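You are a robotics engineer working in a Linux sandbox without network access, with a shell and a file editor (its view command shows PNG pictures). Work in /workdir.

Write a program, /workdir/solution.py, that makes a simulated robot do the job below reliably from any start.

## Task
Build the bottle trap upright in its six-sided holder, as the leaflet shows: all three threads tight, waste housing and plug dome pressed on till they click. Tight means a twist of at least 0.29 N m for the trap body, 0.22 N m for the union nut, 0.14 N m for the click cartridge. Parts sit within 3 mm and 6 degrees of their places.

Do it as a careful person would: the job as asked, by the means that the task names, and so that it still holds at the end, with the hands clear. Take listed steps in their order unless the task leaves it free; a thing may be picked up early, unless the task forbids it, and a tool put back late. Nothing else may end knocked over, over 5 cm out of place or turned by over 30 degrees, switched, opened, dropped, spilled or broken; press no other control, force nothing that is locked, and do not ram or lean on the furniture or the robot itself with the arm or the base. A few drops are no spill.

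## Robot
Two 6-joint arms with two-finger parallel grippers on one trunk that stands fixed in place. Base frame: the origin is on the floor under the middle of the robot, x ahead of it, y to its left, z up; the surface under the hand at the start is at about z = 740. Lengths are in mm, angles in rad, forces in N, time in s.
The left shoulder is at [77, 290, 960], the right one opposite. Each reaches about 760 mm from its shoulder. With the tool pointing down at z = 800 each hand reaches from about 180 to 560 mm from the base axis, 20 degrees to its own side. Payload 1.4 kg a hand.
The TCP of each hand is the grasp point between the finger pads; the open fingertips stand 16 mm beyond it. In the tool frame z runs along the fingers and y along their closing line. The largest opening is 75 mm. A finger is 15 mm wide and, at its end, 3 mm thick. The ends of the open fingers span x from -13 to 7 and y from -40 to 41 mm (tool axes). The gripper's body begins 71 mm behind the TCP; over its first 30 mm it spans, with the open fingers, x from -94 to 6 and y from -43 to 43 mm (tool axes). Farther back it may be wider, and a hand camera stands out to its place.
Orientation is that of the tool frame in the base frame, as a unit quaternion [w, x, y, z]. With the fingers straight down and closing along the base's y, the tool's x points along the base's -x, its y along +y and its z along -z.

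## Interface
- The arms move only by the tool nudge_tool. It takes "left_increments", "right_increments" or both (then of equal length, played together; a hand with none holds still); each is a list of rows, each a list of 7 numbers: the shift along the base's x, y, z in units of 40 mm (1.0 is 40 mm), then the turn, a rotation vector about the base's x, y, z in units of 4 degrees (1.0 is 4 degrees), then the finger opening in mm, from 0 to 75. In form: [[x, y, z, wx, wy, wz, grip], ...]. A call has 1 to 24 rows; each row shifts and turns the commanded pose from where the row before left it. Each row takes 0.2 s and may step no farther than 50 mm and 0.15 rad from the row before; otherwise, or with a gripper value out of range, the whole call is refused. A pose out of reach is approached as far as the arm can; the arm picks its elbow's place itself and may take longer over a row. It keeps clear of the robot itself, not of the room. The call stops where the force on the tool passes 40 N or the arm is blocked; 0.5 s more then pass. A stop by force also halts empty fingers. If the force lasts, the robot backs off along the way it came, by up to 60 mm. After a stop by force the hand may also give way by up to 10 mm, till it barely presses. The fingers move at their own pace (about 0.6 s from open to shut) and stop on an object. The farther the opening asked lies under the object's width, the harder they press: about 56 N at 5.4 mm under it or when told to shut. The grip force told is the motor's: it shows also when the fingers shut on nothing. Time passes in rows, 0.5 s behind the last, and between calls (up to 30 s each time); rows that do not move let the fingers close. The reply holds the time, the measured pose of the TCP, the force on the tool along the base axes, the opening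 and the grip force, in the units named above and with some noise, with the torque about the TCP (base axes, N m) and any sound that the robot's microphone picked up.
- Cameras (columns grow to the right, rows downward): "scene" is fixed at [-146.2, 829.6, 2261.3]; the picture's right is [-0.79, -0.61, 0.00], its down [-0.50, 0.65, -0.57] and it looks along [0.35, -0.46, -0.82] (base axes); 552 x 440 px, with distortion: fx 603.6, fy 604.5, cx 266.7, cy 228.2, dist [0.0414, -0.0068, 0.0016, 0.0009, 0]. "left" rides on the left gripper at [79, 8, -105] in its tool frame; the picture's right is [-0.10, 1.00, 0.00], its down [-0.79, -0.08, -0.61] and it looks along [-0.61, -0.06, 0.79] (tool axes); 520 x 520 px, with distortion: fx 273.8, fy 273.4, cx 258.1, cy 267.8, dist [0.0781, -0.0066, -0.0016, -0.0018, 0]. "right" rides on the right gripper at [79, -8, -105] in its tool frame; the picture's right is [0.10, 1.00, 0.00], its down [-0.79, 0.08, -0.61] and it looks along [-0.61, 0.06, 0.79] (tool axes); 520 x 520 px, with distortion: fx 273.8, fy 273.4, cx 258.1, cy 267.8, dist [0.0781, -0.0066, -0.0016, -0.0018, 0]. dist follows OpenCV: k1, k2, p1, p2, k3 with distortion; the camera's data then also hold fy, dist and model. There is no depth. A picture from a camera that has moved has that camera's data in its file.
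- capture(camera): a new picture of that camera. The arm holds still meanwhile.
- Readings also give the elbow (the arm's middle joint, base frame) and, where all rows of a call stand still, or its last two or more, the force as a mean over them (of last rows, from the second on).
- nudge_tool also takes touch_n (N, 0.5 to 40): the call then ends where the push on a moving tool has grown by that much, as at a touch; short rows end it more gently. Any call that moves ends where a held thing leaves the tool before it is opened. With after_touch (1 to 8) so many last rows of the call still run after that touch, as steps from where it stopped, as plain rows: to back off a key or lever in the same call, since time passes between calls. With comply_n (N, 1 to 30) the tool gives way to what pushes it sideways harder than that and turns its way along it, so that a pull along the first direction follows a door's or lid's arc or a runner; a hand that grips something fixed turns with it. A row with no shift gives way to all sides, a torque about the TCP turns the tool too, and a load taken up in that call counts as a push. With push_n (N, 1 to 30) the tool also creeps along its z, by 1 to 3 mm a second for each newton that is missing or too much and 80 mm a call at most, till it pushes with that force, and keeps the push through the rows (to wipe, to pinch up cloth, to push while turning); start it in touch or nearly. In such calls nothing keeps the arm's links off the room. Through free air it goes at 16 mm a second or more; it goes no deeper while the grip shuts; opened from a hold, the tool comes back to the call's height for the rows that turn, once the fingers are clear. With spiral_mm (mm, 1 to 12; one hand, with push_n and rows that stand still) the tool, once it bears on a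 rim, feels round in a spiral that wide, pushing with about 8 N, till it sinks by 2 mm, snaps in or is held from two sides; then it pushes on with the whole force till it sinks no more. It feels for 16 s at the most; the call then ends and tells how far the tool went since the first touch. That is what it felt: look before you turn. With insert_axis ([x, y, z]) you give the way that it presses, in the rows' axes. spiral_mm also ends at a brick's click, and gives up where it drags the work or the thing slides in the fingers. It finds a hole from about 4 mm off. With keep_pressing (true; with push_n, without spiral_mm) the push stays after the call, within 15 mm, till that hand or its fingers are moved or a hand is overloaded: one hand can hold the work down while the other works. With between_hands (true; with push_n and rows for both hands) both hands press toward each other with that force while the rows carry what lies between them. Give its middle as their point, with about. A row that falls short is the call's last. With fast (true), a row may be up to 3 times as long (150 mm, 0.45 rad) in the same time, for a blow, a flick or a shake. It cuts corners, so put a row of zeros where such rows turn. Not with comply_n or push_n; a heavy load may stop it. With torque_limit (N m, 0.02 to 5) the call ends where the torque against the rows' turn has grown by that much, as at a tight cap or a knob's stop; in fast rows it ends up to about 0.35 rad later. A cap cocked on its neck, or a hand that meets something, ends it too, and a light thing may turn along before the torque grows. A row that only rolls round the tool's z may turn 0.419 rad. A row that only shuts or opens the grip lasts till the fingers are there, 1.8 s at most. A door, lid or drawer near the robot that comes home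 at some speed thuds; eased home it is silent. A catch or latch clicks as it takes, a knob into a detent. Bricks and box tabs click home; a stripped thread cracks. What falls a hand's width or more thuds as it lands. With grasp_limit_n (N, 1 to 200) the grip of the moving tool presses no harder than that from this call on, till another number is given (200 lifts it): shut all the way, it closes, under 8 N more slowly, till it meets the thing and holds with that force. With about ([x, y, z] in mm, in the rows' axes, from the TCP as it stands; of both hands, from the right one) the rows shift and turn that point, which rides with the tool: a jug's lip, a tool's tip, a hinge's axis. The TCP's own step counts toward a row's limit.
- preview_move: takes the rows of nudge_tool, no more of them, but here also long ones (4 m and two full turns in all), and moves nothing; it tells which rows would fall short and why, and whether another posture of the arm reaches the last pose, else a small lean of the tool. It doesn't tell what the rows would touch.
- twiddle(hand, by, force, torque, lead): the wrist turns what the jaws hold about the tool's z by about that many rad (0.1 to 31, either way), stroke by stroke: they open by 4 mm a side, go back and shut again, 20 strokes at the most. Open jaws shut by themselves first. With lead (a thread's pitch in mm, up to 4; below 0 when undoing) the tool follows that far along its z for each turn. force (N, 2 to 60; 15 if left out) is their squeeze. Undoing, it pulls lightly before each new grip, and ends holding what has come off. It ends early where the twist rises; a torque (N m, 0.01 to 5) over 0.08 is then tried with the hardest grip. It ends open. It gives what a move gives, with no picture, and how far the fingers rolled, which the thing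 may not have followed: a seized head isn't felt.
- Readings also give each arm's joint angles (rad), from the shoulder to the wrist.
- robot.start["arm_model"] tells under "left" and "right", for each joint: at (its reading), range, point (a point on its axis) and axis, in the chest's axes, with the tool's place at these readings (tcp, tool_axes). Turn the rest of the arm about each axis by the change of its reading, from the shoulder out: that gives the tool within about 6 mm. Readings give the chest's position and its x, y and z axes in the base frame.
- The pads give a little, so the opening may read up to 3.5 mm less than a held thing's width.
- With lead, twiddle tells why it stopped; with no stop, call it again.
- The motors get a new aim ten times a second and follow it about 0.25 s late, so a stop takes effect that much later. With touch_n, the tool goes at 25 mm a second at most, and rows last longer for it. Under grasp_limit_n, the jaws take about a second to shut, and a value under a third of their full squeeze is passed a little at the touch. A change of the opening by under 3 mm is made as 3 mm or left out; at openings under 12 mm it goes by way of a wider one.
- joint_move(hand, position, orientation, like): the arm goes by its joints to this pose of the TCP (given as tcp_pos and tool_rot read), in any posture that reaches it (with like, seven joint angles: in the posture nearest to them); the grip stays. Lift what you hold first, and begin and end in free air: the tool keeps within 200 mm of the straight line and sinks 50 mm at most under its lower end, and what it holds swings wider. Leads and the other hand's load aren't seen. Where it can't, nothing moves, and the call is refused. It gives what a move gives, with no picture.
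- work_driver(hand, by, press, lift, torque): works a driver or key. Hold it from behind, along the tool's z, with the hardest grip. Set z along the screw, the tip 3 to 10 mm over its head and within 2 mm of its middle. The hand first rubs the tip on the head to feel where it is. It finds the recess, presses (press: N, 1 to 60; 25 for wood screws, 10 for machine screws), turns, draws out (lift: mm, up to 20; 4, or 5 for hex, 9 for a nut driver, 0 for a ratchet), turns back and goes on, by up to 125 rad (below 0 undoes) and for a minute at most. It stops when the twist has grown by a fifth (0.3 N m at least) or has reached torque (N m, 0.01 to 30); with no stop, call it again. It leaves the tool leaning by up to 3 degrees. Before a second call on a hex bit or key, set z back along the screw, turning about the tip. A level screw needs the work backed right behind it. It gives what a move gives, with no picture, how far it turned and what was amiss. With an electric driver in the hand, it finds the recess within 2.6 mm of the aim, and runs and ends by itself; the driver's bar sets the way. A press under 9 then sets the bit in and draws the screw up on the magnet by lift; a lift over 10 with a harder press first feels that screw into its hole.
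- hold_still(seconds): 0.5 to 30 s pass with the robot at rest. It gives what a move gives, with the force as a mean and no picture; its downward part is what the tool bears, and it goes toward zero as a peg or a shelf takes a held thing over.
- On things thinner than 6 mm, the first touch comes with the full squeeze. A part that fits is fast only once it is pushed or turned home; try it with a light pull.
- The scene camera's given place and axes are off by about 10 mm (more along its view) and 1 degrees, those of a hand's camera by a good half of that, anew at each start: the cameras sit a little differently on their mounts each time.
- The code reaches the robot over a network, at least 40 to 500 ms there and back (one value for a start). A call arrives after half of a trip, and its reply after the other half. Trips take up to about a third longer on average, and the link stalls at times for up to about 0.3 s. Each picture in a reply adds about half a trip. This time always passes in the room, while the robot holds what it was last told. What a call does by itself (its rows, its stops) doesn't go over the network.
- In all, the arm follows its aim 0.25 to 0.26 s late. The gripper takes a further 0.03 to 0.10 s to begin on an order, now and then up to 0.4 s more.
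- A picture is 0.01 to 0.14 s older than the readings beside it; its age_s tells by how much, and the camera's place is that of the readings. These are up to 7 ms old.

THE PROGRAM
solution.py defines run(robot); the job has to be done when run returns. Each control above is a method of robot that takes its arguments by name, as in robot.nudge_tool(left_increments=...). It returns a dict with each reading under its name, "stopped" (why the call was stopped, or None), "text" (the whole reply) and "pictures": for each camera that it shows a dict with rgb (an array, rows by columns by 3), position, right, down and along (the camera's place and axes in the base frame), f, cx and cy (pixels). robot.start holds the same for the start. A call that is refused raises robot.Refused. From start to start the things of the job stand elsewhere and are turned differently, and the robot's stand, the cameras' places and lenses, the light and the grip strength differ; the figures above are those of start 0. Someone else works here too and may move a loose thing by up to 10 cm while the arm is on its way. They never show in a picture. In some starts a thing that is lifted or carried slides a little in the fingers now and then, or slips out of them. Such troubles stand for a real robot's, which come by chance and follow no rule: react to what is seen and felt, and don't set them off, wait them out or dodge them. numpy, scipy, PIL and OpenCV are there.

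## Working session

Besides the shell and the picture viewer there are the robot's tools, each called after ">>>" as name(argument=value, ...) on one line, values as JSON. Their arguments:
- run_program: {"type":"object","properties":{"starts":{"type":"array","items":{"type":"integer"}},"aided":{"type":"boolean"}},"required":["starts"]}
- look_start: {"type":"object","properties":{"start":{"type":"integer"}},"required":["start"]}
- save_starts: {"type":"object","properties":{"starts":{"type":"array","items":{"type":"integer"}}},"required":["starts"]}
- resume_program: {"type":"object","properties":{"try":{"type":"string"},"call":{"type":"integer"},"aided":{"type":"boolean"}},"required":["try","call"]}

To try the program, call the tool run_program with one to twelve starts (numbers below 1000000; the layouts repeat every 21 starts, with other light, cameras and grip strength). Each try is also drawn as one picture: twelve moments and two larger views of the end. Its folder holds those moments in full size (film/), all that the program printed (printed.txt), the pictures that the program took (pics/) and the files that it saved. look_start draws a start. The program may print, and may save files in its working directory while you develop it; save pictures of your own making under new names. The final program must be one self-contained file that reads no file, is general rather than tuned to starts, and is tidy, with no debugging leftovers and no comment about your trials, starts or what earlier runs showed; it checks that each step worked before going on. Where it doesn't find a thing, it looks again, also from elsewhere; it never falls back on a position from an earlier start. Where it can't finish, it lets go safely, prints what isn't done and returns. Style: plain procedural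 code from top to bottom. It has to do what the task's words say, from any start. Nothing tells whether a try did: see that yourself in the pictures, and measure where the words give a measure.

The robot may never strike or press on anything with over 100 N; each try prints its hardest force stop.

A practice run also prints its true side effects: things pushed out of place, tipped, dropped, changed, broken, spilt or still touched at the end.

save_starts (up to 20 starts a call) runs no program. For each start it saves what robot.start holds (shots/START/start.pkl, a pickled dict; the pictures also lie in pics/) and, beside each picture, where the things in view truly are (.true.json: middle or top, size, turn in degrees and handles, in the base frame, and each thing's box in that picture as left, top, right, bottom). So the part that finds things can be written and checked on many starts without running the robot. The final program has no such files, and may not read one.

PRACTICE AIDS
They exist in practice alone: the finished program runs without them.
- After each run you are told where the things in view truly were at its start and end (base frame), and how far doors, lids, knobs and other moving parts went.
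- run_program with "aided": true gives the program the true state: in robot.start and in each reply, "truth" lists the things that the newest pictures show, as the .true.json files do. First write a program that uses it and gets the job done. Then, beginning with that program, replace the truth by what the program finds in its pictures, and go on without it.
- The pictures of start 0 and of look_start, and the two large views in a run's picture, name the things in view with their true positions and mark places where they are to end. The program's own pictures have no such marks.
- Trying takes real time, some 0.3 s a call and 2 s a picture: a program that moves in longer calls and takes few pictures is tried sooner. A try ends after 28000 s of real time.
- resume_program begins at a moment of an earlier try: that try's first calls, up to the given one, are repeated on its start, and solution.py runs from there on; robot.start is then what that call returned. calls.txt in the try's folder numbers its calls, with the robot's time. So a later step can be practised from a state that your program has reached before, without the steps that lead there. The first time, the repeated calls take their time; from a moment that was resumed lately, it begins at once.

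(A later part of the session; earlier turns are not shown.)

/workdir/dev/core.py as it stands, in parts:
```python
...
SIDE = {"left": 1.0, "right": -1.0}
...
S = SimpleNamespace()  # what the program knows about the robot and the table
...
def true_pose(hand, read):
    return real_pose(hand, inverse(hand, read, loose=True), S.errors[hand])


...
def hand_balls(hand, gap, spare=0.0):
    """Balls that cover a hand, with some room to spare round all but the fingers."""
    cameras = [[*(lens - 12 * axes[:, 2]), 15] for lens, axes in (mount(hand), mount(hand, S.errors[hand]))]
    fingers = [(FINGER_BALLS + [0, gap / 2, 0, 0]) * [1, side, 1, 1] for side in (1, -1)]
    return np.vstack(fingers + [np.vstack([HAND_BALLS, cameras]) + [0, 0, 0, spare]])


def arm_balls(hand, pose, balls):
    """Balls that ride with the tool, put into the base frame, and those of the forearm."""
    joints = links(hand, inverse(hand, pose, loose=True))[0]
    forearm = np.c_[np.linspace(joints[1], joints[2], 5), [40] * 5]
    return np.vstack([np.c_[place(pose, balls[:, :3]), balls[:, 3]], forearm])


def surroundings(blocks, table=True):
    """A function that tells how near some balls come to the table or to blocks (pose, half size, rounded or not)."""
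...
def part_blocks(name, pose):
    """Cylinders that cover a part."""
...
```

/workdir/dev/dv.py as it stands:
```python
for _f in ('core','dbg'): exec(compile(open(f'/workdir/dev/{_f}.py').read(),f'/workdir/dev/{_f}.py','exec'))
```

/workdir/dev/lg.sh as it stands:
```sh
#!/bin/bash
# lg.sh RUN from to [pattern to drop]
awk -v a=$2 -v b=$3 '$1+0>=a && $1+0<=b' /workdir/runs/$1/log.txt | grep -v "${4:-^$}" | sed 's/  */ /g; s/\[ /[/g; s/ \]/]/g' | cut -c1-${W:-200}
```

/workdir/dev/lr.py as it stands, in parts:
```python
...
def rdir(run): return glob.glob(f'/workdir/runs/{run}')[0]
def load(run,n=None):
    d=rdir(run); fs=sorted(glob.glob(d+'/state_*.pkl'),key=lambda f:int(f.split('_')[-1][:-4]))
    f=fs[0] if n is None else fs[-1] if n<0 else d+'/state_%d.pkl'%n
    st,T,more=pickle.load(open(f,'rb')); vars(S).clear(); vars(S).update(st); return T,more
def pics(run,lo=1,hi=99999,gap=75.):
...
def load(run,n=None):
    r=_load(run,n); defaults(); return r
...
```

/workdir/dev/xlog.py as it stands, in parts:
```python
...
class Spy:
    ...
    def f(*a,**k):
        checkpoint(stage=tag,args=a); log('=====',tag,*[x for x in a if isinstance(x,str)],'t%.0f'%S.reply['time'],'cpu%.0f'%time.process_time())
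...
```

>>> run_program(starts=[49,55,60,46,47,58,53,63,66,72,73,83], aided=true)

```text
start 49: the program ran to its end; ended at 1679 s after 1098 calls; force stops 0; side effects: none; picture: runs/055_start49/film.png
truly, at the start (base frame, mm): trap cup middle [608.0, 56.0, 769.0], turned -25.0 degrees; cup seal middle [465.0, -117.0, 756.0], turned -90.0 degrees; dip tube middle [674.0, 326.0, 790.0], turned -163.0 degrees; cone washer middle [465.0, -185.0, 758.0], turned -90.0 degrees; basin gasket middle [301.0, -336.0, 744.0], turned 102.0 degrees; waste strainer middle [310.0, -229.0, 751.0], turned 171.0 degrees; trap body middle [458.0, 217.0, 766.0], turned 78.0 degrees; union nut middle [655.0, 511.0, 752.0], turned -8.0 degrees; waste housing middle [401.0, 313.0, 764.0], turned -43.0 degrees; click cartridge middle [517.0, -238.0, 753.0], turned 35.0 degrees; plug dome middle [599.0, -217.0, 751.0], turned -65.0 degrees
truly, at the end (base frame, mm): trap cup middle [520.0, 50.0, 777.0], turned -31.0 degrees; dip tube middle [520.0, 51.0, 874.0], turned 161.0 degrees; basin gasket middle [520.0, 51.0, 956.0], turned -163.0 degrees; waste strainer middle [519.0, 51.0, 952.0], turned -166.0 degrees; trap body middle [528.0, 50.0, 832.0], turned -6.0 degrees; union nut middle [520.0, 50.0, 868.0], turned -54.0 degrees; waste housing middle [520.0, 51.0, 933.0], turned -77.0 degrees; click cartridge middle [520.0, 51.0, 955.0], turned -139.0 degrees; plug dome middle [520.0, 51.0, 987.0], turned 0.0 degrees
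The trap is built.

start 55: the program ran to its end; ended at 1720 s after 1012 calls; force stops 0; side effects: none; picture: runs/055_start55/film.png
truly, at the start (base frame, mm): trap cup middle [456.0, -204.0, 769.0], turned -33.0 degrees; cup seal middle [515.0, -317.0, 756.0], turned -90.0 degrees; dip tube middle [527.0, 190.0, 790.0], turned -65.0 degrees; cone washer middle [515.0, -385.0, 758.0], turned -90.0 degrees; basin gasket middle [468.0, -11.0, 744.0], turned 20.0 degrees; waste strainer middle [399.0, -449.0, 751.0], turned 21.0 degrees; trap body middle [615.0, -6.0, 766.0], turned -22.0 degrees; union nut middle [430.0, 257.0, 752.0], turned -60.0 degrees; waste housing middle [435.0, 155.0, 764.0], turned 42.0 degrees; click cartridge middle [314.0, -336.0, 751.0], turned 84.0 degrees; plug dome middle [672.0, -327.0, 751.0], turned 174.0 degrees
truly, at the end (base frame, mm): trap cup middle [570.0, -150.0, 777.0], turned -30.0 degrees; dip tube middle [569.0, -150.0, 874.0], turned -99.0 degrees; basin gasket middle [569.0, -151.0, 956.0], turned 0.0 degrees; waste strainer middle [569.0, -151.0, 952.0], turned 61.0 degrees; trap body middle [570.0, -142.0, 832.0], turned 86.0 degrees; union nut middle [570.0, -150.0, 868.0], turned -103.0 degrees; waste housing middle [569.0, -150.0, 933.0], turned 13.0 degrees; click cartridge middle [569.0, -150.0, 955.0], turned 180.0 degrees; plug dome middle [569.0, -150.0, 987.0], turned -171.0 degrees
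The trap is built.

start 60: the program ran to its end; ended at 1725 s after 945 calls; force stops 0; side effects: none; picture: runs/055_start60/film.png
truly, at the start (base frame, mm): trap cup middle [498.0, 173.0, 769.0], turned 74.0 degrees; cup seal middle [465.0, -267.0, 756.0], turned -90.0 degrees; dip tube middle [438.0, 327.0, 790.0], turned -125.0 degrees; cone washer middle [465.0, -343.0, 758.0], turned -93.0 degrees; basin gasket middle [378.0, -384.0, 744.0], turned -154.0 degrees; waste strainer middle [620.0, -434.0, 751.0], turned -120.0 degrees; trap body middle [389.0, 166.0, 766.0], turned 91.0 degrees; union nut middle [546.0, 53.0, 752.0], turned -64.0 degrees; waste housing middle [592.0, 291.0, 764.0], turned 80.0 degrees; click cartridge middle [636.0, -319.0, 751.0], turned 142.0 degrees; plug dome middle [583.0, -235.0, 751.0], turned 31.0 degrees
truly, at the end (base frame, mm): trap cup middle [520.0, -100.0, 777.0], turned 30.0 degrees; dip tube middle [520.0, -100.0, 874.0], turned -172.0 degrees; basin gasket middle [520.0, -101.0, 956.0], turned -135.0 degrees; waste strainer middle [519.0, -100.0, 952.0], turned -83.0 degrees; trap body middle [527.0, -96.0, 832.0], turned 27.0 degrees; union nut middle [520.0, -100.0, 868.0], turned -73.0 degrees; waste housing middle [520.0, -100.0, 933.0], turned -48.0 degrees; click cartridge middle [520.0, -100.0, 955.0], turned -177.0 degrees; plug dome middle [520.0, -100.0, 987.0], turned 56.0 degrees
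The trap is built.

start 46: the program ran to its end; ended at 1463 s after 1055 calls; force stops 0; side effects: none; picture: runs/055_start46/film.png
truly, at the start (base frame, mm): trap cup middle [582.0, 220.0, 769.0], turned -92.0 degrees; cup seal middle [465.0, -67.0, 756.0], turned -90.0 degrees; dip tube middle [535.0, 350.0, 790.0], turned 80.0 degrees; cone washer middle [461.0, -156.0, 758.0], turned -90.0 degrees; basin gasket middle [565.0, -330.0, 744.0], turned -114.0 degrees; waste strainer middle [386.0, 62.0, 751.0], turned -11.0 degrees; trap body middle [376.0, 333.0, 766.0], turned -132.0 degrees; union nut middle [645.0, 116.0, 752.0], turned 27.0 degrees; waste housing middle [482.0, 446.0, 764.0], turned -172.0 degrees; click cartridge middle [638.0, -213.0, 751.0], turned 82.0 degrees; plug dome middle [599.0, -86.0, 751.0], turned -59.0 degrees
truly, at the end (base frame, mm): trap cup middle [520.0, 101.0, 777.0], turned -90.0 degrees; dip tube middle [520.0, 101.0, 874.0], turned 52.0 degrees; basin gasket middle [519.0, 101.0, 956.0], turned -87.0 degrees; waste strainer middle [520.0, 100.0, 952.0], turned -9.0 degrees; trap body middle [526.0, 106.0, 832.0], turned 43.0 degrees; union nut middle [520.0, 101.0, 868.0], turned 61.0 degrees; waste housing middle [520.0, 101.0, 933.0], turned 148.0 degrees; click cartridge middle [520.0, 101.0, 955.0], turned -131.0 degrees; plug dome middle [520.0, 101.0, 987.0], turned -51.0 degrees
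The trap is built.

start 47: the program ran to its end; ended at 2287 s after 1234 calls; force stops 0; side effects: none; picture: runs/055_start47/film.png
truly, at the start (base frame, mm): trap cup middle [475.0, -46.0, 769.0], turned -173.0 degrees; cup seal middle [465.0, -467.0, 756.0], turned -90.0 degrees; dip tube middle [613.0, 56.0, 790.0], turned 111.0 degrees; cone washer middle [461.0, -548.0, 758.0], turned -91.0 degrees; basin gasket middle [496.0, -399.0, 744.0], turned -138.0 degrees; waste strainer middle [606.0, -340.0, 751.0], turned -37.0 degrees; trap body middle [349.0, -246.0, 766.0], turned -126.0 degrees; union nut middle [368.0, -114.0, 752.0], turned -121.0 degrees; waste housing middle [614.0, -137.0, 764.0], turned -87.0 degrees; click cartridge middle [352.0, -328.0, 751.0], turned 168.0 degrees; plug dome middle [599.0, -479.0, 751.0], turned 100.0 degrees
truly, at the end (base frame, mm): trap cup middle [520.0, -300.0, 777.0], turned 150.0 degrees; cup seal middle [520.0, -299.0, 794.0], turned -3.0 degrees; dip tube middle [519.0, -300.0, 874.0], turned 75.0 degrees; basin gasket middle [519.0, -300.0, 956.0], turned -76.0 degrees; waste strainer middle [519.0, -300.0, 952.0], turned 77.0 degrees; trap body middle [527.0, -304.0, 832.0], turned -31.0 degrees; union nut middle [520.0, -300.0, 868.0], turned -151.0 degrees; waste housing middle [519.0, -300.0, 933.0], turned -104.0 degrees; click cartridge middle [519.0, -300.0, 955.0], turned 168.0 degrees; plug dome middle [519.0, -300.0, 987.0], turned 116.0 degrees
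the strainer slipped out of the fingers: trying again
the strainer doesn't sit in its place: trying again
the strainer doesn't sit in its place: trying again
The trap is built.

start 58: the program ran to its end; ended at 2329 s after 1397 calls; force stops 0; side effects: bt strainer on the floor; picture: runs/055_start58/film.png
truly, at the start (base frame, mm): trap cup middle [665.0, 25.0, 769.0], turned -127.0 degrees; cup seal middle [352.0, -305.0, 756.0], turned -135.0 degrees; dip tube middle [467.0, -5.0, 790.0], turned 70.0 degrees; cone washer middle [305.0, -353.0, 758.0], turned -134.0 degrees; basin gasket middle [531.0, -613.0, 744.0], turned -116.0 degrees; trap body middle [475.0, -131.0, 766.0], turned 95.0 degrees; union nut middle [650.0, -86.0, 752.0], turned 148.0 degrees; waste housing middle [659.0, -201.0, 764.0], turned -102.0 degrees; click cartridge middle [434.0, -478.0, 751.0], turned 21.0 degrees; plug dome middle [448.0, -371.0, 751.0], turned 103.0 degrees
truly, at the end (base frame, mm): trap cup middle [387.0, -264.0, 771.0], turned 34.0 degrees; dip tube middle [329.0, -172.0, 768.0], turned -148.0 degrees; basin gasket middle [641.0, -304.0, 744.0], turned -159.0 degrees; trap body middle [351.0, -222.0, 768.0], turned -147.0 degrees; union nut middle [338.0, -187.0, 767.0], turned -151.0 degrees; waste housing middle [298.0, -123.0, 769.0], turned 32.0 degrees; click cartridge middle [445.0, -3.0, 751.0], turned 52.0 degrees; plug dome middle [448.0, -371.0, 751.0], turned 103.0 degrees
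the cup doesn't go on the holder: trying again
the cartridge doesn't show over the strainer: trying again
the cartridge doesn't show over the strainer: trying again
the cartridge doesn't show over the strainer: trying again
the cartridge doesn't show over the strainer: trying again
the cartridge doesn't show over the strainer: trying again
Stopped, as the cartridge doesn't show over the strainer. Not done: cartridge, dome

start 53: the program ran to its end; ended at 2022 s after 1402 calls; force stops 0; side effects: none; picture: runs/055_start53/film.png
truly, at the start (base frame, mm): trap cup middle [369.0, 216.0, 769.0], turned 171.0 degrees; cup seal middle [462.0, -67.0, 756.0], turned -90.0 degrees; dip tube middle [387.0, 143.0, 790.0], turned 172.0 degrees; cone washer middle [468.0, -145.0, 758.0], turned -87.0 degrees; basin gasket middle [622.0, 115.0, 744.0], turned -2.0 degrees; waste strainer middle [615.0, -210.0, 751.0], turned 157.0 degrees; trap body middle [478.0, 366.0, 766.0], turned -168.0 degrees; union nut middle [613.0, 220.0, 752.0], turned 40.0 degrees; waste housing middle [652.0, 376.0, 764.0], turned 123.0 degrees; click cartridge middle [342.0, -73.0, 751.0], turned 173.0 degrees; plug dome middle [478.0, -349.0, 751.0], turned -82.0 degrees
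truly, at the end (base frame, mm): trap cup middle [521.0, 100.0, 777.0], turned 150.0 degrees; dip tube middle [520.0, 100.0, 874.0], turned 176.0 degrees; basin gasket middle [520.0, 100.0, 956.0], turned 22.0 degrees; waste strainer middle [520.0, 100.0, 952.0], turned 166.0 degrees; trap body middle [526.0, 106.0, 832.0], turned 46.0 degrees; union nut middle [521.0, 100.0, 868.0], turned 14.0 degrees; waste housing middle [520.0, 100.0, 933.0], turned 103.0 degrees; click cartridge middle [520.0, 100.0, 955.0], turned -139.0 degrees; plug dome middle [520.0, 100.0, 987.0], turned -112.0 degrees
the dome slipped out of the fingers: trying again
the dome doesn't go on the cartridge: trying again
the dome doesn't click: trying again
The trap is built.

start 63: the program ran to its end; ended at 1755 s after 1168 calls; force stops 7, the hardest at 43 N; side effects: none; picture: runs/055_start63/film.png
truly, at the start (base frame, mm): trap cup middle [625.0, -140.0, 769.0], turned -100.0 degrees; cup seal middle [465.0, -167.0, 756.0], turned -90.0 degrees; dip tube middle [521.0, 242.0, 790.0], turned -168.0 degrees; cone washer middle [465.0, -246.0, 758.0], turned -94.0 degrees; basin gasket middle [527.0, -456.0, 744.0], turned 50.0 degrees; waste strainer middle [648.0, -352.0, 751.0], turned -124.0 degrees; trap body middle [323.0, 280.0, 766.0], turned -175.0 degrees; union nut middle [422.0, -81.0, 752.0], turned -147.0 degrees; waste housing middle [505.0, 324.0, 764.0], turned 59.0 degrees; click cartridge middle [747.0, -283.0, 751.0], turned 42.0 degrees; plug dome middle [298.0, -276.0, 751.0], turned -166.0 degrees
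truly, at the end (base frame, mm): trap cup middle [520.0, 0.0, 777.0], turned -91.0 degrees; dip tube middle [520.0, -1.0, 874.0], turned 151.0 degrees; basin gasket middle [520.0, -1.0, 956.0], turned 103.0 degrees; waste strainer middle [520.0, -1.0, 952.0], turned -98.0 degrees; trap body middle [527.0, 4.0, 832.0], turned 34.0 degrees; union nut middle [520.0, 0.0, 868.0], turned -137.0 degrees; waste housing middle [520.0, -1.0, 933.0], turned 22.0 degrees; click cartridge middle [520.0, -1.0, 955.0], turned 145.0 degrees; plug dome middle [520.0, -1.0, 987.0], turned -123.0 degrees
the seal doesn't sit in its place: trying again
The trap is built.

start 66: the program ran to its end; ended at 1722 s after 972 calls; force stops 0; side effects: none; picture: runs/055_start66/film.png
truly, at the start (base frame, mm): trap cup middle [386.0, -95.0, 769.0], turned 112.0 degrees; cup seal middle [356.0, -299.0, 756.0], turned -138.0 degrees; dip tube middle [588.0, -27.0, 790.0], turned 158.0 degrees; cone washer middle [304.0, -354.0, 758.0], turned -135.0 degrees; basin gasket middle [626.0, -97.0, 744.0], turned -161.0 degrees; waste strainer middle [438.0, -432.0, 751.0], turned 71.0 degrees; trap body middle [686.0, -160.0, 766.0], turned -142.0 degrees; union nut middle [402.0, -204.0, 752.0], turned -18.0 degrees; waste housing middle [711.0, -22.0, 764.0], turned 124.0 degrees; click cartridge middle [501.0, -279.0, 759.0], turned -12.0 degrees; plug dome middle [382.0, -580.0, 751.0], turned 154.0 degrees; leaflet middle [751.0, -384.0, 873.0], turned -126.0 degrees
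truly, at the end (base frame, mm): trap cup middle [509.0, -226.0, 777.0], turned 104.0 degrees; dip tube middle [509.0, -227.0, 874.0], turned 131.0 degrees; basin gasket middle [508.0, -228.0, 956.0], turned -171.0 degrees; waste strainer middle [508.0, -226.0, 952.0], turned 91.0 degrees; trap body middle [511.0, -218.0, 832.0], turned 79.0 degrees; union nut middle [509.0, -226.0, 868.0], turned -25.0 degrees; waste housing middle [509.0, -227.0, 933.0], turned 40.0 degrees; click cartridge middle [509.0, -227.0, 955.0], turned 175.0 degrees; plug dome middle [509.0, -227.0, 987.0], turned -151.0 degrees
The trap is built.

start 72: the program ran to its end; ended at 1710 s after 1093 calls; force stops 0; side effects: none; picture: runs/055_start72/film.png
truly, at the start (base frame, mm): trap cup middle [362.0, 163.0, 769.0], turned -175.0 degrees; cup seal middle [470.0, -62.0, 756.0], turned -95.0 degrees; dip tube middle [588.0, 248.0, 790.0], turned -116.0 degrees; cone washer middle [464.0, -142.0, 758.0], turned -94.0 degrees; basin gasket middle [703.0, -251.0, 744.0], turned -15.0 degrees; waste strainer middle [615.0, 162.0, 751.0], turned 172.0 degrees; trap body middle [498.0, 329.0, 766.0], turned 106.0 degrees; union nut middle [389.0, 471.0, 752.0], turned -122.0 degrees; waste housing middle [520.0, 455.0, 764.0], turned 14.0 degrees; click cartridge middle [509.0, 31.0, 759.0], turned 168.0 degrees; plug dome middle [619.0, -26.0, 751.0], turned -5.0 degrees
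truly, at the end (base frame, mm): trap cup middle [521.0, 100.0, 777.0], turned -150.0 degrees; cup seal middle [521.0, 101.0, 794.0], turned -42.0 degrees; dip tube middle [521.0, 99.0, 874.0], turned -137.0 degrees; basin gasket middle [521.0, 99.0, 956.0], turned 19.0 degrees; waste strainer middle [521.0, 99.0, 952.0], turned -171.0 degrees; trap body middle [527.0, 106.0, 832.0], turned 45.0 degrees; union nut middle [521.0, 100.0, 868.0], turned 164.0 degrees; waste housing middle [521.0, 99.0, 933.0], turned -23.0 degrees; click cartridge middle [521.0, 99.0, 955.0], turned -173.0 degrees; plug dome middle [521.0, 99.0, 987.0], turned -12.0 degrees
The trap is built.

start 73: the program ran to its end; ended at 1537 s after 1031 calls; force stops 0; side effects: none; picture: runs/055_start73/film.png
truly, at the start (base frame, mm): trap cup middle [409.0, 144.0, 769.0], turned 0.0 degrees; cup seal middle [465.0, -67.0, 756.0], turned -90.0 degrees; dip tube middle [450.0, 490.0, 790.0], turned 126.0 degrees; cone washer middle [464.0, -146.0, 758.0], turned -94.0 degrees; basin gasket middle [580.0, 222.0, 744.0], turned -67.0 degrees; waste strainer middle [304.0, -155.0, 751.0], turned -145.0 degrees; trap body middle [399.0, 356.0, 766.0], turned -52.0 degrees; union nut middle [480.0, 259.0, 752.0], turned -167.0 degrees; waste housing middle [516.0, 377.0, 764.0], turned 66.0 degrees; click cartridge middle [674.0, -302.0, 751.0], turned 10.0 degrees; plug dome middle [587.0, -36.0, 751.0], turned 156.0 degrees
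truly, at the end (base frame, mm): trap cup middle [521.0, 100.0, 777.0], turned 30.0 degrees; dip tube middle [521.0, 100.0, 874.0], turned 74.0 degrees; basin gasket middle [521.0, 100.0, 956.0], turned -101.0 degrees; waste strainer middle [522.0, 101.0, 952.0], turned -112.0 degrees; trap body middle [526.0, 106.0, 832.0], turned 47.0 degrees; union nut middle [521.0, 100.0, 868.0], turned 166.0 degrees; waste housing middle [521.0, 100.0, 933.0], turned 25.0 degrees; click cartridge middle [521.0, 100.0, 955.0], turned 163.0 degrees; plug dome middle [521.0, 100.0, 987.0], turned 136.0 degrees
the dome slipped out of the fingers: trying again
The trap is built.

start 83: the program ran to its end; ended at 1588 s after 987 calls; force stops 0; side effects: none; picture: runs/055_start83/film.png
truly, at the start (base frame, mm): trap cup middle [377.0, -185.0, 769.0], turned -69.0 degrees; cup seal middle [357.0, -308.0, 756.0], turned -136.0 degrees; dip tube middle [686.0, 96.0, 790.0], turned 88.0 degrees; cone washer middle [304.0, -353.0, 758.0], turned -135.0 degrees; basin gasket middle [569.0, -334.0, 744.0], turned -137.0 degrees; waste strainer middle [433.0, -448.0, 751.0], turned 163.0 degrees; trap body middle [537.0, -18.0, 766.0], turned 106.0 degrees; union nut middle [445.0, -110.0, 752.0], turned -74.0 degrees; waste housing middle [657.0, -81.0, 764.0], turned -72.0 degrees; click cartridge middle [314.0, -132.0, 751.0], turned -143.0 degrees; plug dome middle [419.0, -580.0, 751.0], turned 13.0 degrees
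truly, at the end (base frame, mm): trap cup middle [509.0, -226.0, 777.0], turned -76.0 degrees; dip tube middle [508.0, -226.0, 874.0], turned -59.0 degrees; basin gasket middle [508.0, -226.0, 956.0], turned -131.0 degrees; waste strainer middle [507.0, -226.0, 952.0], turned -179.0 degrees; trap body middle [517.0, -224.0, 832.0], turned 17.0 degrees; union nut middle [509.0, -226.0, 868.0], turned -97.0 degrees; waste housing middle [508.0, -226.0, 933.0], turned -79.0 degrees; click cartridge middle [508.0, -226.0, 955.0], turned 177.0 degrees; plug dome middle [508.0, -226.0, 987.0], turned 67.0 degrees
The trap is built.
```

```bash
cd /workdir/dev; cp -r src /tmp/src_055; for s in 49 55 60 46 47 58 53 63 66 72 73 83; do ./sm.sh 055_start$s; done
```

```text
055_start49 | 85 CUP FIND@88 miss@102 L s.77 | 165 SEAL miss@174 s.60 s.62 | 216 BODY L s.70 742deg s.74 | 320 TUBE L s.59 | 386 WASHER L s.79 | 439 NUT L s.75 735deg s.77 | 571 HOUSING L click s.71 | 633 GASKET s.58 s.57 | 673 STRAINER L s.67 | 718 CARTRIDGE mv:cartridge miss@722 mv:cartridge L l22 L s.68 1480deg s.60 | 966 DOME mv:dome l10 l1 L click s.58 | END 1098 cpu167
055_start55 | 85 CUP FIND@88 miss@94 L s.72 | 146 SEAL s.47 s.47 | 179 BODY mv:body L L s.70 760deg s.70 | 332 TUBE L s.74 | 407 WASHER L s.65 | 464 NUT L s.68 739deg s.75 | 599 HOUSING L click s.71 | 668 GASKET s.54 s.55 | 713 STRAINER L s.58 | 767 CARTRIDGE L s.73 1447deg s.69 | 928 DOME L click s.56 | END 1012 cpu153
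055_start60 oa | 87 CUP L s.71 | 136 SEAL s.53 s.52 | 179 BODY L s.56 735deg s.65 | 292 TUBE L s.70 | 348 WASHER L s.75 | 396 NUT L s.67 737deg s.68 | 513 HOUSING mv:housing l10 L click s.66 | 599 GASKET s.64 s.65 | 638 STRAINER L s.71 | 691 CARTRIDGE mv:cartridge l11 L s.69 1450deg s.78 | 886 DOME L click s.54 | END 945 cpu150
055_start46 | 87 CUP L s.71 | 132 SEAL s.48 s.48 | 169 BODY L s.63 736deg s.72 | 269 TUBE L s.52 | 324 WASHER L s.75 | 381 NUT l58 L s.65 738deg s.63 | 547 HOUSING L click s.63 | 610 GASKET s.52 s.52 | 664 STRAINER L s.64 | 725 CARTRIDGE mv:cartridge l8 l22 l22 L s.62 1450deg s.52 | 993 DOME L click s.54 | END 1055 cpu160
055_start47 | 83 CUP mv:strainer l11 L s.74 | 160 SEAL s.54 PR l9 s.45 PR l9 s.50 PR l11 s.56 | 257 BODY mv:body miss@277 L s.53 840deg s.84 | 400 TUBE L s.74 | 458 WASHER L s.77 | 515 NUT L s.66 733deg s.73 | 641 HOUSING L click s.72 | 718 GASKET s.60 s.60 | 757 STRAINER !779 TR@779 | 779 STRAINER FIND@779 mv:strainer L FIND@816 miss@821 L s.66 s.65 s.64 s.65 TR@874 | 874 STRAINER L s.65 s.65 s.63 s.65 TR@930 | 930 STRAINER L s.66 | 973 CARTRIDGE l28 L s.65 oa 1469deg s.67 | 1172 DOME L click s.61 | END 1234 cpu184
055_start58 | 85 CUP l6 l6 l5 l5 l4 l3 l2 TR@253 l8 | 269 CUP L s.74 | 331 SEAL s.63 s.62 | 372 BODY mv:body L L s.65 733deg s.73 | 517 TUBE L s.58 | 569 WASHER l51 L s.78 | 660 NUT L s.69 736deg s.74 | 783 HOUSING L click s.72 | 852 GASKET s.59 s.59 | 895 STRAINER mv:strainer l10 L s.62 | 991 CARTRIDGE mv:cartridge L TR@1057 L | 1079 CARTRIDGE TR@1111 l11 | 1131 CARTRIDGE mv:cartridge L TR@1200 l9 | 1221 CARTRIDGE TR@1247 l11 | 1268 CARTRIDGE mv:cartridge L !1333 TR@1338 l10 | 1353 CARTRIDGE TR@1373 L | END 1397 cpu214
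055_start53 | 85 CUP L s.77 | 128 SEAL s.54 s.54 | 167 BODY L s.68 734deg s.80 | 278 TUBE L s.67 | 329 WASHER L s.76 | 393 NUT FIND@397 miss@403 L s.73 734deg s.80 | 514 HOUSING L click s.71 | 586 GASKET s.57 s.57 | 641 STRAINER L s.65 | 690 CARTRIDGE L s.74 1466deg s.77 | 889 DOME mv:dome !910 TR@910 | 910 DOME FIND@910 mv:dome l5 mv:dome l11 l2 l6 l5 l6 l5 l6 l5 TR@1166 l11 | 1184 DOME l5 l5 l2 L NOCLICK !1318 NOCLICK TR@1318 l10 | 1334 DOME mv:dome FIND@1337 miss@1343 L click s.50 | END 1402 cpu201
055_start63 | 87 CUP L s.73 | 139 SEAL s.47 PR L s.53 s.56 s.52 s.58 s.61 TR@218 | 218 SEAL mv:seal l7 FIND@265 miss@272 mv:seal L F!310 F!313 F!317 F!319 F!321 F!324 F!327 miss@332 s.50 s.50 | 374 BODY L s.56 763deg s.75 | 481 TUBE L s.57 | 536 WASHER L s.70 | 585 NUT L s.74 732deg s.80 | 709 HOUSING L click s.58 | 768 GASKET s.50 s.49 | 814 STRAINER L s.59 | 863 CARTRIDGE mv:cartridge L l28 L s.73 1482deg s.80 | 1091 DOME L click s.55 | END 1168 cpu186
055_start66 | 86 CUP mv:cartridge l10 L s.79 | 160 SEAL s.53 s.52 | 193 BODY mv:body l10 L s.74 734deg s.76 | 323 TUBE L s.60 | 382 WASHER L s.76 | 439 NUT L s.74 734deg s.69 | 561 HOUSING mv:housing L L click s.72 | 657 GASKET s.67 s.66 | 707 STRAINER L s.69 | 756 CARTRIDGE L s.78 1446deg s.73 | 909 DOME L click s.62 | END 972 cpu147
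055_start72 | 87 CUP mv:cartridge l10 L s.72 | 166 SEAL s.46 s.47 | 199 BODY mv:body l8 L s.63 732deg s.72 | 314 TUBE L s.52 | 396 WASHER L s.68 | 454 NUT FIND@459 miss@465 L s.68 736deg s.70 | 590 HOUSING L click s.61 | 647 GASKET s.51 s.51 | 694 STRAINER L s.58 | 748 CARTRIDGE l23 l23 l23 l23 L s.74 1464deg s.64 | 1028 DOME L click s.49 | END 1093 cpu170
055_start73 | 85 CUP L s.72 | 118 SEAL s.54 s.53 | 154 BODY mv:body miss@175 mv:body l9 L s.64 732deg s.69 | 318 TUBE L s.50 | 367 WASHER l2 L s.81 | 446 NUT L s.70 735deg s.62 | 565 HOUSING L click s.64 | 629 GASKET s.64 s.63 | 683 STRAINER L s.58 | 735 CARTRIDGE mv:cartridge l11 L s.63 1453deg s.53 | 941 DOME !960 TR@960 | 960 DOME FIND@960 L click s.53 | END 1031 cpu163
055_start83 | 83 CUP L s.81 | 129 SEAL s.63 s.62 | 160 BODY mv:body l8 L s.60 734deg s.72 | 297 TUBE mv:tube L L s.60 | 402 WASHER L s.78 | 458 NUT L s.73 735deg s.73 | 583 HOUSING L click s.69 | 642 GASKET s.61 s.62 | 685 STRAINER L s.71 | 729 CARTRIDGE L s.77 1471deg s.57 | 899 DOME l2 L click s.65 | END 987 cpu157
```

```bash
cd /workdir/dev && W=210 ./lg.sh 055_start58 975 1060 | sed 's/yaw [-0-9.]* //'; awk '$1>=985 && $1<=1056' ../runs/055_start58/calls.txt | cut -c1-120 | head -5
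```

```text
 977 reg r [-2.4 -0. 1.2] 0.60/350
 977 reg l [-4.2 -0.7 3.] 0.59/301
 977 see housing 0.72(0.69)/255 moved [0. 0. -0.1] at [0.3 0.1 216.7] lean [0.7 0.1] T[housing [510.0, -226.0] tilt 0 z [908.0, 957.0]]
 977 see strainer 0.58(0.53)/255 moved [-0.7 -0.4 -0.4] at [-0.1 -0.3 223.7] lean [-0.1 -0.1] T[strainer [509.0, -226.0] tilt 1 z [963.0, 986.0]]
 986 lowered 9.5 of 6.0 at [503.4 -225.8 975.8] lag [1.4 -0.7 2.8] F [5.9, 1.6, 0.3] T [0.01, 0.04, 0.04] gap 58.0
 989 ===== check_seat strainer right t1618 cpu155
 991 reg r [-1.4 0.7 -0.4] 0.65/309
 991 reg l [-3.7 -1.1 2.6] 0.63/250
 991 see strainer 0.62(0.54)/270 moved [0.8 0.4 -0.3] at [0.8 0.4 211.7] lean [0.8 -0.5] T[strainer [510.0, -226.0] tilt 0 z [941.0, 963.0]]
 991 SEAT strainer 0.62 [0.8 0.4 -0.3] [0.8 -0.5]
 991 ===== build_in cartridge t1618 cpu156
 991 direct cartridge 433 0.00
 991 ===== shift_part cartridge t1618 cpu157
 991 move cartridge 0.68 [333. -146. 751.]
 991 take cartridge right 1 [90. -102. 0.] q2 1.18
 995 resting cartridge 14 0.62/86 [-0.2 1.9 -0.4] [0.3 -0.6 -0.4] T[cartridge [434.0, -478.0] tilt 90 z [740.0, 762.0]]
1004 resting cartridge 4 0.65/84 [-0. -2.3 1.3] [0.2 -0.6 -0.7] T[cartridge [434.0, -478.0] tilt 90 z [740.0, 762.0]]
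1011 resting cartridge 4 0.66/86 [0.1 -0. -0.] [-0.2 0.4 0.2] T[cartridge [434.0, -478.0] tilt 90 z [740.0, 762.0]]
1016 held cartridge 0.73/86 [-1.2 0. -0.5] [-0. 0. 0.] gap 21.2 T[cartridge [439.0, -479.0] tilt 90 z [792.0, 814.0]]
1016 taken True gap 21.2
1031 lowered 12.3 of 14.0 at [317.4 -115.3 758.5] lag [1.3 -2.6 -2.5] F [0.2, -5.2, 15.7] T [-0.2, -0.02, 0.0] gap 21.2
1035 resting cartridge 20 0.66/86 [6.9 4.7 -0.4] [-0.8 -0.4 -0.] T[cartridge [327.0, -117.0] tilt 90 z [735.0, 766.0]]
1035 direct cartridge 915 0.48
1035 take cartridge right 0 [-90. 72. 0.] q2 1.89
1038 resting cartridge 14 0.70/76 [-0.7 -0.3 -0.2] [1.1 0.5 0.1] T[cartridge [327.0, -117.0] tilt 90 z [735.0, 766.0]]
1043 resting cartridge 4 0.67/75 [0. 1.2 -2.4] [1.6 0.8 -0.2] T[cartridge [327.0, -117.0] tilt 90 z [735.0, 766.0]]
1047 resting cartridge 4 0.70/75 [-0.1 0. -1.1] [0.4 0.2 -0.] T[cartridge [327.0, -117.0] tilt 90 z [735.0, 766.0]]
1051 held cartridge 0.56/75 [0.8 0. 0.6] [0. 0. -0.] gap 20.4 T[cartridge [326.0, -109.0] tilt 90 z [788.0, 819.0]]
1051 taken True gap 20.4
1051 ===== put_in cartridge right t1715 cpu165
1055 watch left [483. -83. 1008.]
1057 reg r [-0. 0. -0.] 0.15/181
1057 reg l [0. 0. 0.] 0.19/298
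1057 see strainer 0.11(0.11)/135 moved [-0.2 -0. -0.4] at [-0.2 -0. 222.6] lean [-0.1 0.] T[strainer [489.0, -153.0] tilt 24 z [919.0, 971.0]]
1057 see cartridge 0.66(0.66)/75 moved [0.8 0.6 0.3] at [2.7 -0.1 243.1] lean [0.9 -0.2] T[cartridge [502.0, -226.0] tilt 1 z [983.0, 1042.0]]
1057 TROUBLE the cartridge doesn't show over the strainer
985 1612.1 s nudge_tool
986 1613.3 s nudge_tool
987 1614.5 s nudge_tool
988 1615.8 s nudge_tool
989 1618.0 s nudge_tool
```

View /workdir/runs/055_start58/film.png

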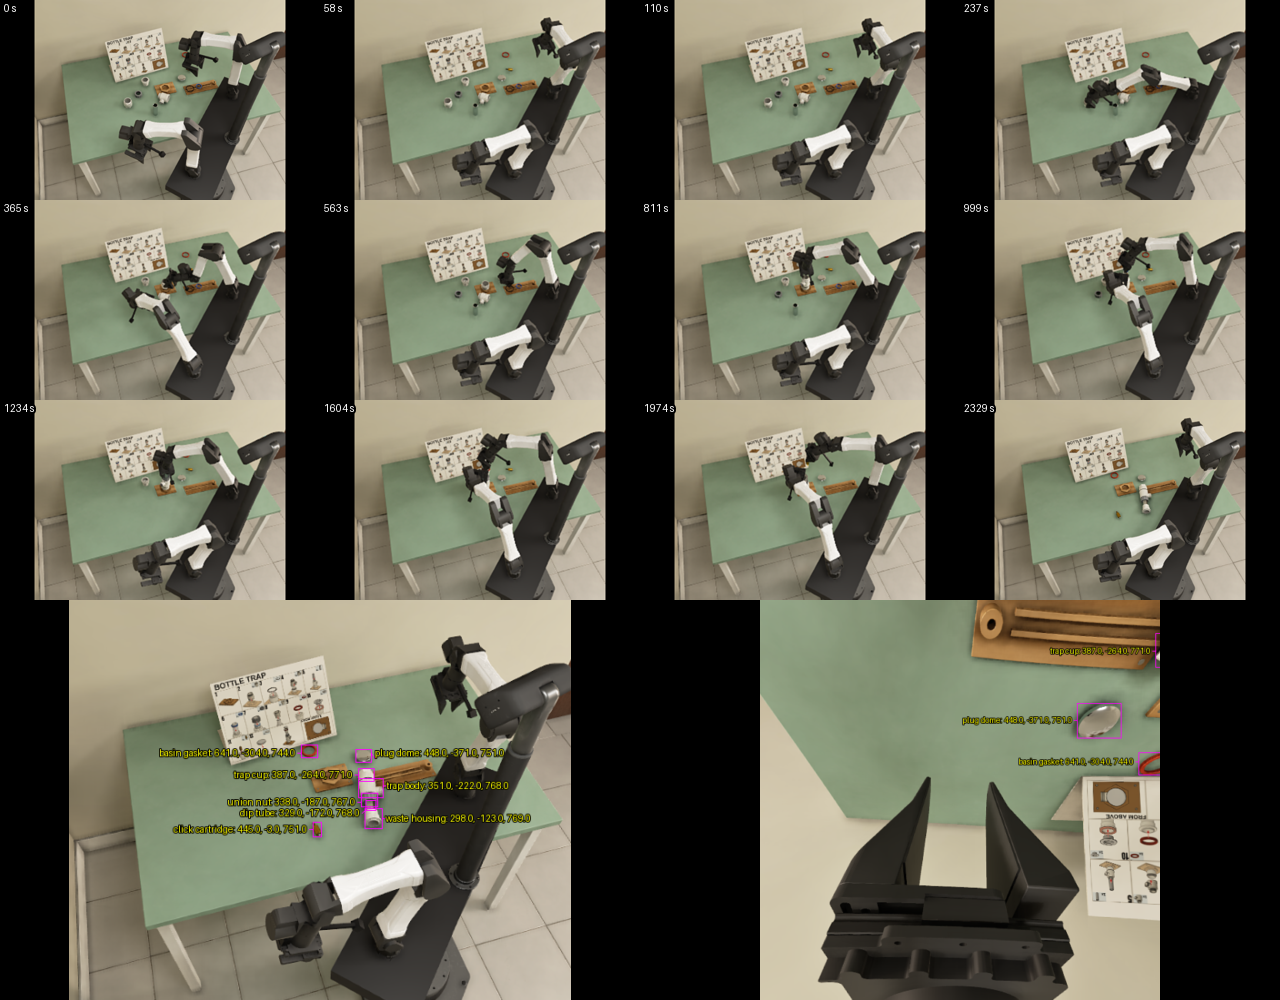

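```bash
cd /workdir/dev && awk '$1>=991 && $1<=1057' ../runs/055_start58/calls.txt | grep capture | tr '\n' ';'; cat > t30.py <<'EOF'
exec(open('lr.py').read())
np.set_printoptions(suppress=True,linewidth=200,precision=1)
run='055_start58'
T,more=load(run,991)
R=pickle.load(open(rdir(run)+'/rec.pkl','rb'))
tw=surroundings([b for n in S.built for b in part_blocks(n,S.places[n])],False)
for r in R:
    if r[0]=='n' and 988<=r[1]<=1057:
        out=[]
        for h in SIDE:
            p=true_pose(h,r[2][h]); b=arm_balls(h,p,hand_balls(h,40))
            d=[tw(b[k:k+1]) for k in range(len(b))]
            out.append('%s %s d%.0f(%d) F%s'%(h[0],p[0].round(),min(d),np.argmin(d),r[4][h][0]))
        print(r[1],*out)
EOF
python3 t30.py | awk 'NR%1==0' | cut -c1-150 | awk '{print}' | sed -n '1,70p'
```

```text
991 1619.1 s capture;995 1637.0 s capture;1004 1647.3 s capture;1011 1655.0 s capture;1016 1662.1 s capture;1035 1689.2 s capture;1038 1699.5 s capture;1043 1705.5 s capture;1047 1709.6 s capture;1051 1715.9 s capture;1056 1730.5 s capture;1057 1731.2 s capture;988 l [ 485.  -84. 1000.] d105(21) F[-0.2, -0.4, 0.1] r [ 503. -225.  973.] d-2(20) F[-0.6, 0.0, 0.4]
989 l [ 485.  -84. 1000.] d105(21) F[-0.7, 0.3, 0.1] r [ 485. -228. 1017.] d38(0) F[0.2, 0.1, -1.3]
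992 l [ 214.  471. 1009.] d662(58) F[2.8, 2.7, 1.5] r [ 485. -228. 1018.] d39(0) F[0.8, 0.4, 0.4]
993 l [ 213.  471. 1008.] d662(58) F[0.4, -0.2, 1.0] r [ 484. -228. 1018.] d39(0) F[-0.5, -0.2, -0.1]
994 l [ 213.  471. 1008.] d662(58) F[0.2, -0.1, -0.3] r [ 439. -474.  809.] d139(19) F[-5.1, 1.5, 0.9]
996 l [ 213.  471. 1008.] d662(58) F[-0.1, -0.4, 0.4] r [ 435. -473.  785.] d137(52) F[-1.1, 0.0, 2.0]
997 l [ 213.  471. 1008.] d662(58) F[-0.5, -0.4, -0.4] r [ 431. -475.  755.] d139(19) F[0.9, 0.4, 1.2]
998 l [ 213.  471. 1008.] d662(58) F[0.6, -0.1, 0.1] r [ 431. -476.  756.] d140(19) F[-3.0, 1.3, 1.3]
999 l [ 213.  471. 1008.] d662(58) F[0.8, 0.6, 0.0] r [ 432. -478.  757.] d141(19) F[-3.6, 1.7, -0.2]
1000 l [ 213.  471. 1008.] d662(58) F[0.5, -1.0, 0.8] r [ 432. -477.  756.] d141(19) F[-2.8, 0.5, 0.3]
1001 l [ 213.  471. 1008.] d662(58) F[1.0, 0.7, -0.2] r [ 432. -478.  756.] d142(19) F[-2.3, 1.3, 0.4]
1002 l [ 213.  471. 1008.] d662(58) F[0.6, 0.0, 0.2] r [ 431. -478.  756.] d142(19) F[1.5, -0.7, -0.3]
1003 l [ 213.  471. 1008.] d662(58) F[0.8, 0.6, -0.1] r [ 431. -477.  757.] d141(19) F[3.2, -0.2, -2.1]
1005 l [ 213.  471. 1008.] d662(58) F[0.3, -0.3, 0.6] r [ 430. -477.  757.] d142(19) F[3.0, 0.0, -0.9]
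1006 l [ 213.  471. 1008.] d662(58) F[0.4, 0.1, 0.4] r [ 431. -478.  757.] d143(19) F[5.8, -2.1, -1.7]
1007 l [ 213.  471. 1008.] d662(58) F[-0.2, 0.7, 0.1] r [ 430. -479.  758.] d144(19) F[1.6, 0.6, -1.3]
1008 l [ 213.  471. 1008.] d662(58) F[0.4, 0.0, -0.2] r [ 430. -478.  758.] d143(19) F[0.6, 1.4, -1.8]
1009 l [ 213.  471. 1008.] d662(58) F[-0.3, 0.2, 1.5] r [ 433. -480.  760.] d145(19) F[-3.6, 0.8, 1.5]
1010 l [ 213.  471. 1008.] d662(58) F[-0.4, 0.5, 0.8] r [ 432. -479.  758.] d144(19) F[2.2, -0.5, -0.5]
1012 l [ 213.  471. 1008.] d662(58) F[0.9, -0.7, -0.2] r [ 431. -479.  758.] d145(19) F[1.7, -0.5, -0.3]
1013 l [ 213.  471. 1008.] d662(58) F[-0.2, -0.1, 0.2] r [ 431. -480.  758.] d145(19) F[-2.0, 1.6, -0.5]
1014 l [ 213.  471. 1008.] d662(58) F[0.5, -1.1, -0.5] r [ 431. -480.  771.] d146(19) F[0.0, -0.3, -2.8]
1015 l [ 213.  471. 1008.] d662(58) F[-0.2, 0.4, 0.0] r [ 436. -479.  810.] d146(19) F[-1.1, 0.6, -1.5]
1017 l [ 213.  471. 1008.] d662(58) F[-0.1, -0.4, 0.1] r [ 320. -115.  797.] d60(52) F[3.9, 1.8, -1.9]
1018 l [ 213.  471. 1008.] d662(58) F[0.3, -0.8, 0.1] r [ 319. -115.  768.] d63(52) F[0.2, 0.4, 1.1]
1019 l [ 213.  471. 1008.] d662(58) F[-0.2, 0.0, 0.6] r [ 319. -115.  768.] d64(52) F[3.6, 1.2, -3.3]
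1020 l [ 213.  471. 1008.] d662(58) F[-0.5, 0.3, -0.8] r [ 318. -116.  770.] d64(52) F[0.5, 0.0, -4.6]
1021 l [ 213.  471. 1008.] d662(58) F[-0.2, 0.2, 0.1] r [ 318. -117.  770.] d64(52) F[1.3, 1.3, -2.6]
1022 l [ 213.  471. 1008.] d662(58) F[-0.4, -0.2, 0.1] r [ 318. -118.  772.] d64(52) F[0.3, -0.3, -2.0]
1023 l [ 213.  471. 1008.] d662(58) F[-0.3, 0.1, -0.6] r [ 318. -118.  771.] d64(52) F[1.3, -0.1, -0.9]
1024 l [ 213.  471. 1008.] d662(58) F[0.1, 0.0, 0.6] r [ 318. -118.  771.] d64(52) F[0.6, 0.0, -0.7]
1025 l [ 213.  471. 1008.] d662(58) F[-0.9, -0.1, -0.4] r [ 318. -117.  770.] d64(52) F[0.2, -0.1, 0.4]
1026 l [ 213.  471. 1008.] d662(58) F[0.3, 0.7, -0.2] r [ 318. -117.  767.] d65(52) F[0.4, 0.4, 0.8]
1027 l [ 213.  471. 1008.] d662(58) F[-0.3, -0.5, 0.2] r [ 318. -117.  764.] d65(52) F[-0.1, -0.7, 1.3]
1028 l [ 213.  471. 1008.] d662(58) F[-0.1, 0.6, 1.1] r [ 318. -117.  762.] d65(52) F[-1.6, -1.0, 0.3]
1029 l [ 213.  471. 1008.] d662(58) F[0.0, 0.1, 0.5] r [ 318. -116.  760.] d65(52) F[-2.3, -1.7, 4.7]
1030 l [ 213.  471. 1008.] d662(58) F[-0.1, 0.2, 0.1] r [ 318. -116.  759.] d65(52) F[-2.5, -1.9, 9.7]
1031 l [ 213.  471. 1008.] d662(58) F[0.4, 0.9, 0.2] r [ 317. -115.  759.] d66(52) F[0.2, -5.2, 15.7]
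1032 l [ 213.  471. 1008.] d662(58) F[-0.5, -0.4, -0.1] r [ 318. -115.  759.] d65(52) F[-0.8, -4.6, 9.6]
1033 l [ 213.  471. 1008.] d662(58) F[0.2, 0.7, 0.0] r [ 318. -115.  760.] d65(52) F[0.9, -0.6, -0.4]
1034 l [ 213.  471. 1008.] d662(58) F[-0.3, -0.1, 0.0] r [ 321. -121.  804.] d58(52) F[-1.6, 0.1, -1.9]
1036 l [ 213.  471. 1008.] d662(58) F[0.9, 0.3, -0.3] r [308. -99. 803.] d156(57) F[-1.8, -1.7, 0.7]
1037 l [ 213.  471. 1008.] d662(58) F[-0.1, 1.0, -1.0] r [312. -85. 806.] d153(56) F[1.1, 1.0, -0.3]
1039 l [ 213.  471. 1008.] d662(58) F[-0.4, -0.5, 0.7] r [313. -89. 788.] d150(56) F[-0.4, 0.1, 1.8]
1040 l [ 213.  471. 1008.] d662(58) F[0.5, -0.4, 0.0] r [316. -94. 758.] d147(56) F[-0.4, -0.1, 3.3]
1041 l [ 213.  471. 1008.] d662(58) F[0.0, 0.5, 0.6] r [316. -95. 759.] d145(56) F[0.9, 3.3, 0.0]
1042 l [ 213.  471. 1008.] d662(58) F[1.3, -1.0, 0.9] r [316. -96. 760.] d145(56) F[0.6, 0.4, -3.4]
1044 l [ 213.  471. 1008.] d662(58) F[-0.5, 0.0, 0.5] r [317. -96. 761.] d144(56) F[0.4, 1.2, -1.7]
1045 l [ 213.  471. 1008.] d662(58) F[-0.1, -0.1, 0.2] r [316. -96. 760.] d143(56) F[-1.1, 0.2, -0.2]
1046 l [ 213.  471. 1008.] d662(58) F[0.2, 0.0, -0.9] r [317. -95. 760.] d143(56) F[0.4, 1.0, 0.4]
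1048 l [ 213.  471. 1008.] d662(58) F[-0.2, -0.3, 0.0] r [316. -94. 760.] d143(56) F[-0.4, 2.8, 0.1]
1049 l [ 213.  471. 1008.] d662(58) F[-0.1, 0.5, -0.5] r [316. -95. 773.] d144(57) F[-0.9, 0.0, -2.1]
1050 l [ 213.  471. 1008.] d662(58) F[-0.1, -0.1, -0.1] r [315. -87. 813.] d143(56) F[-0.1, 0.3, -3.0]
1052 l [ 213.  471. 1008.] d662(58) F[0.3, 0.1, 0.3] r [ 492. -226. 1042.] d68(0) F[0.9, -0.1, 1.8]
1053 l [ 213.  471. 1008.] d662(58) F[-0.8, -0.3, -1.0] r [ 497. -228. 1049.] d75(0) F[-1.4, 0.4, -2.4]
1054 l [ 213.  471. 1008.] d662(58) F[-0.9, 0.0, -0.2] r [ 497. -228. 1035.] d61(0) F[0.6, 0.6, 1.4]
1055 l [ 483.  -83. 1008.] d110(21) F[-6.8, 4.3, -2.1] r [ 497. -228. 1034.] d61(0) F[0.0, 0.7, 0.6]
```

```bash
cd /workdir/dev && cat ms.py | head -30; ls ../runs/055_start58/film | head -20; python3 - <<'EOF'
exec(open('lr.py').read())
run='055_start58'
T,more=load(run,991)
V=pics(run,991,1057)
ims=[cv2.resize(v.rgb,(330,330)) for v in V]
for im,v in zip(ims,V): cv2.putText(im,'%d %s'%(v.k,v.hand[0]),(3,14),0,.5,(255,255,0),1)
while len(ims)%4: ims.append(0*ims[0])
cv2.imwrite('a.png',np.vstack([np.hstack(ims[i:i+4]) for i in range(0,len(ims),4)])[...,::-1])
EOF
```

```text
import sys,glob,cv2,numpy as np
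d=glob.glob(f'/workdir/runs/{sys.argv[1]}*')[0]; a,b=(map(int,sys.argv[2:4]) if len(sys.argv)>2 else (0,99999))
fs=[f for f in sorted(glob.glob(d+'/s[0-9]*.*g')) if a<=int(f.split('/')[-1][1:-4])<=b][:20]
ims=[cv2.resize(cv2.imread(f),(400,400)) for f in fs]; n=min(4,len(ims)); ims+=[0*ims[0]]*(-len(ims)%n)
cv2.imwrite('/workdir/dev/a.png',np.vstack([np.hstack(ims[k:k+n]) for k in range(0,len(ims),n)]))
00_0s.png
01_58s.png
02_110s.png
03_237s.png
04_365s.png
05_563s.png
06_811s.png
07_999s.png
08_1234s.png
09_1604s.png
10_1974s.png
11_2329s.png
```

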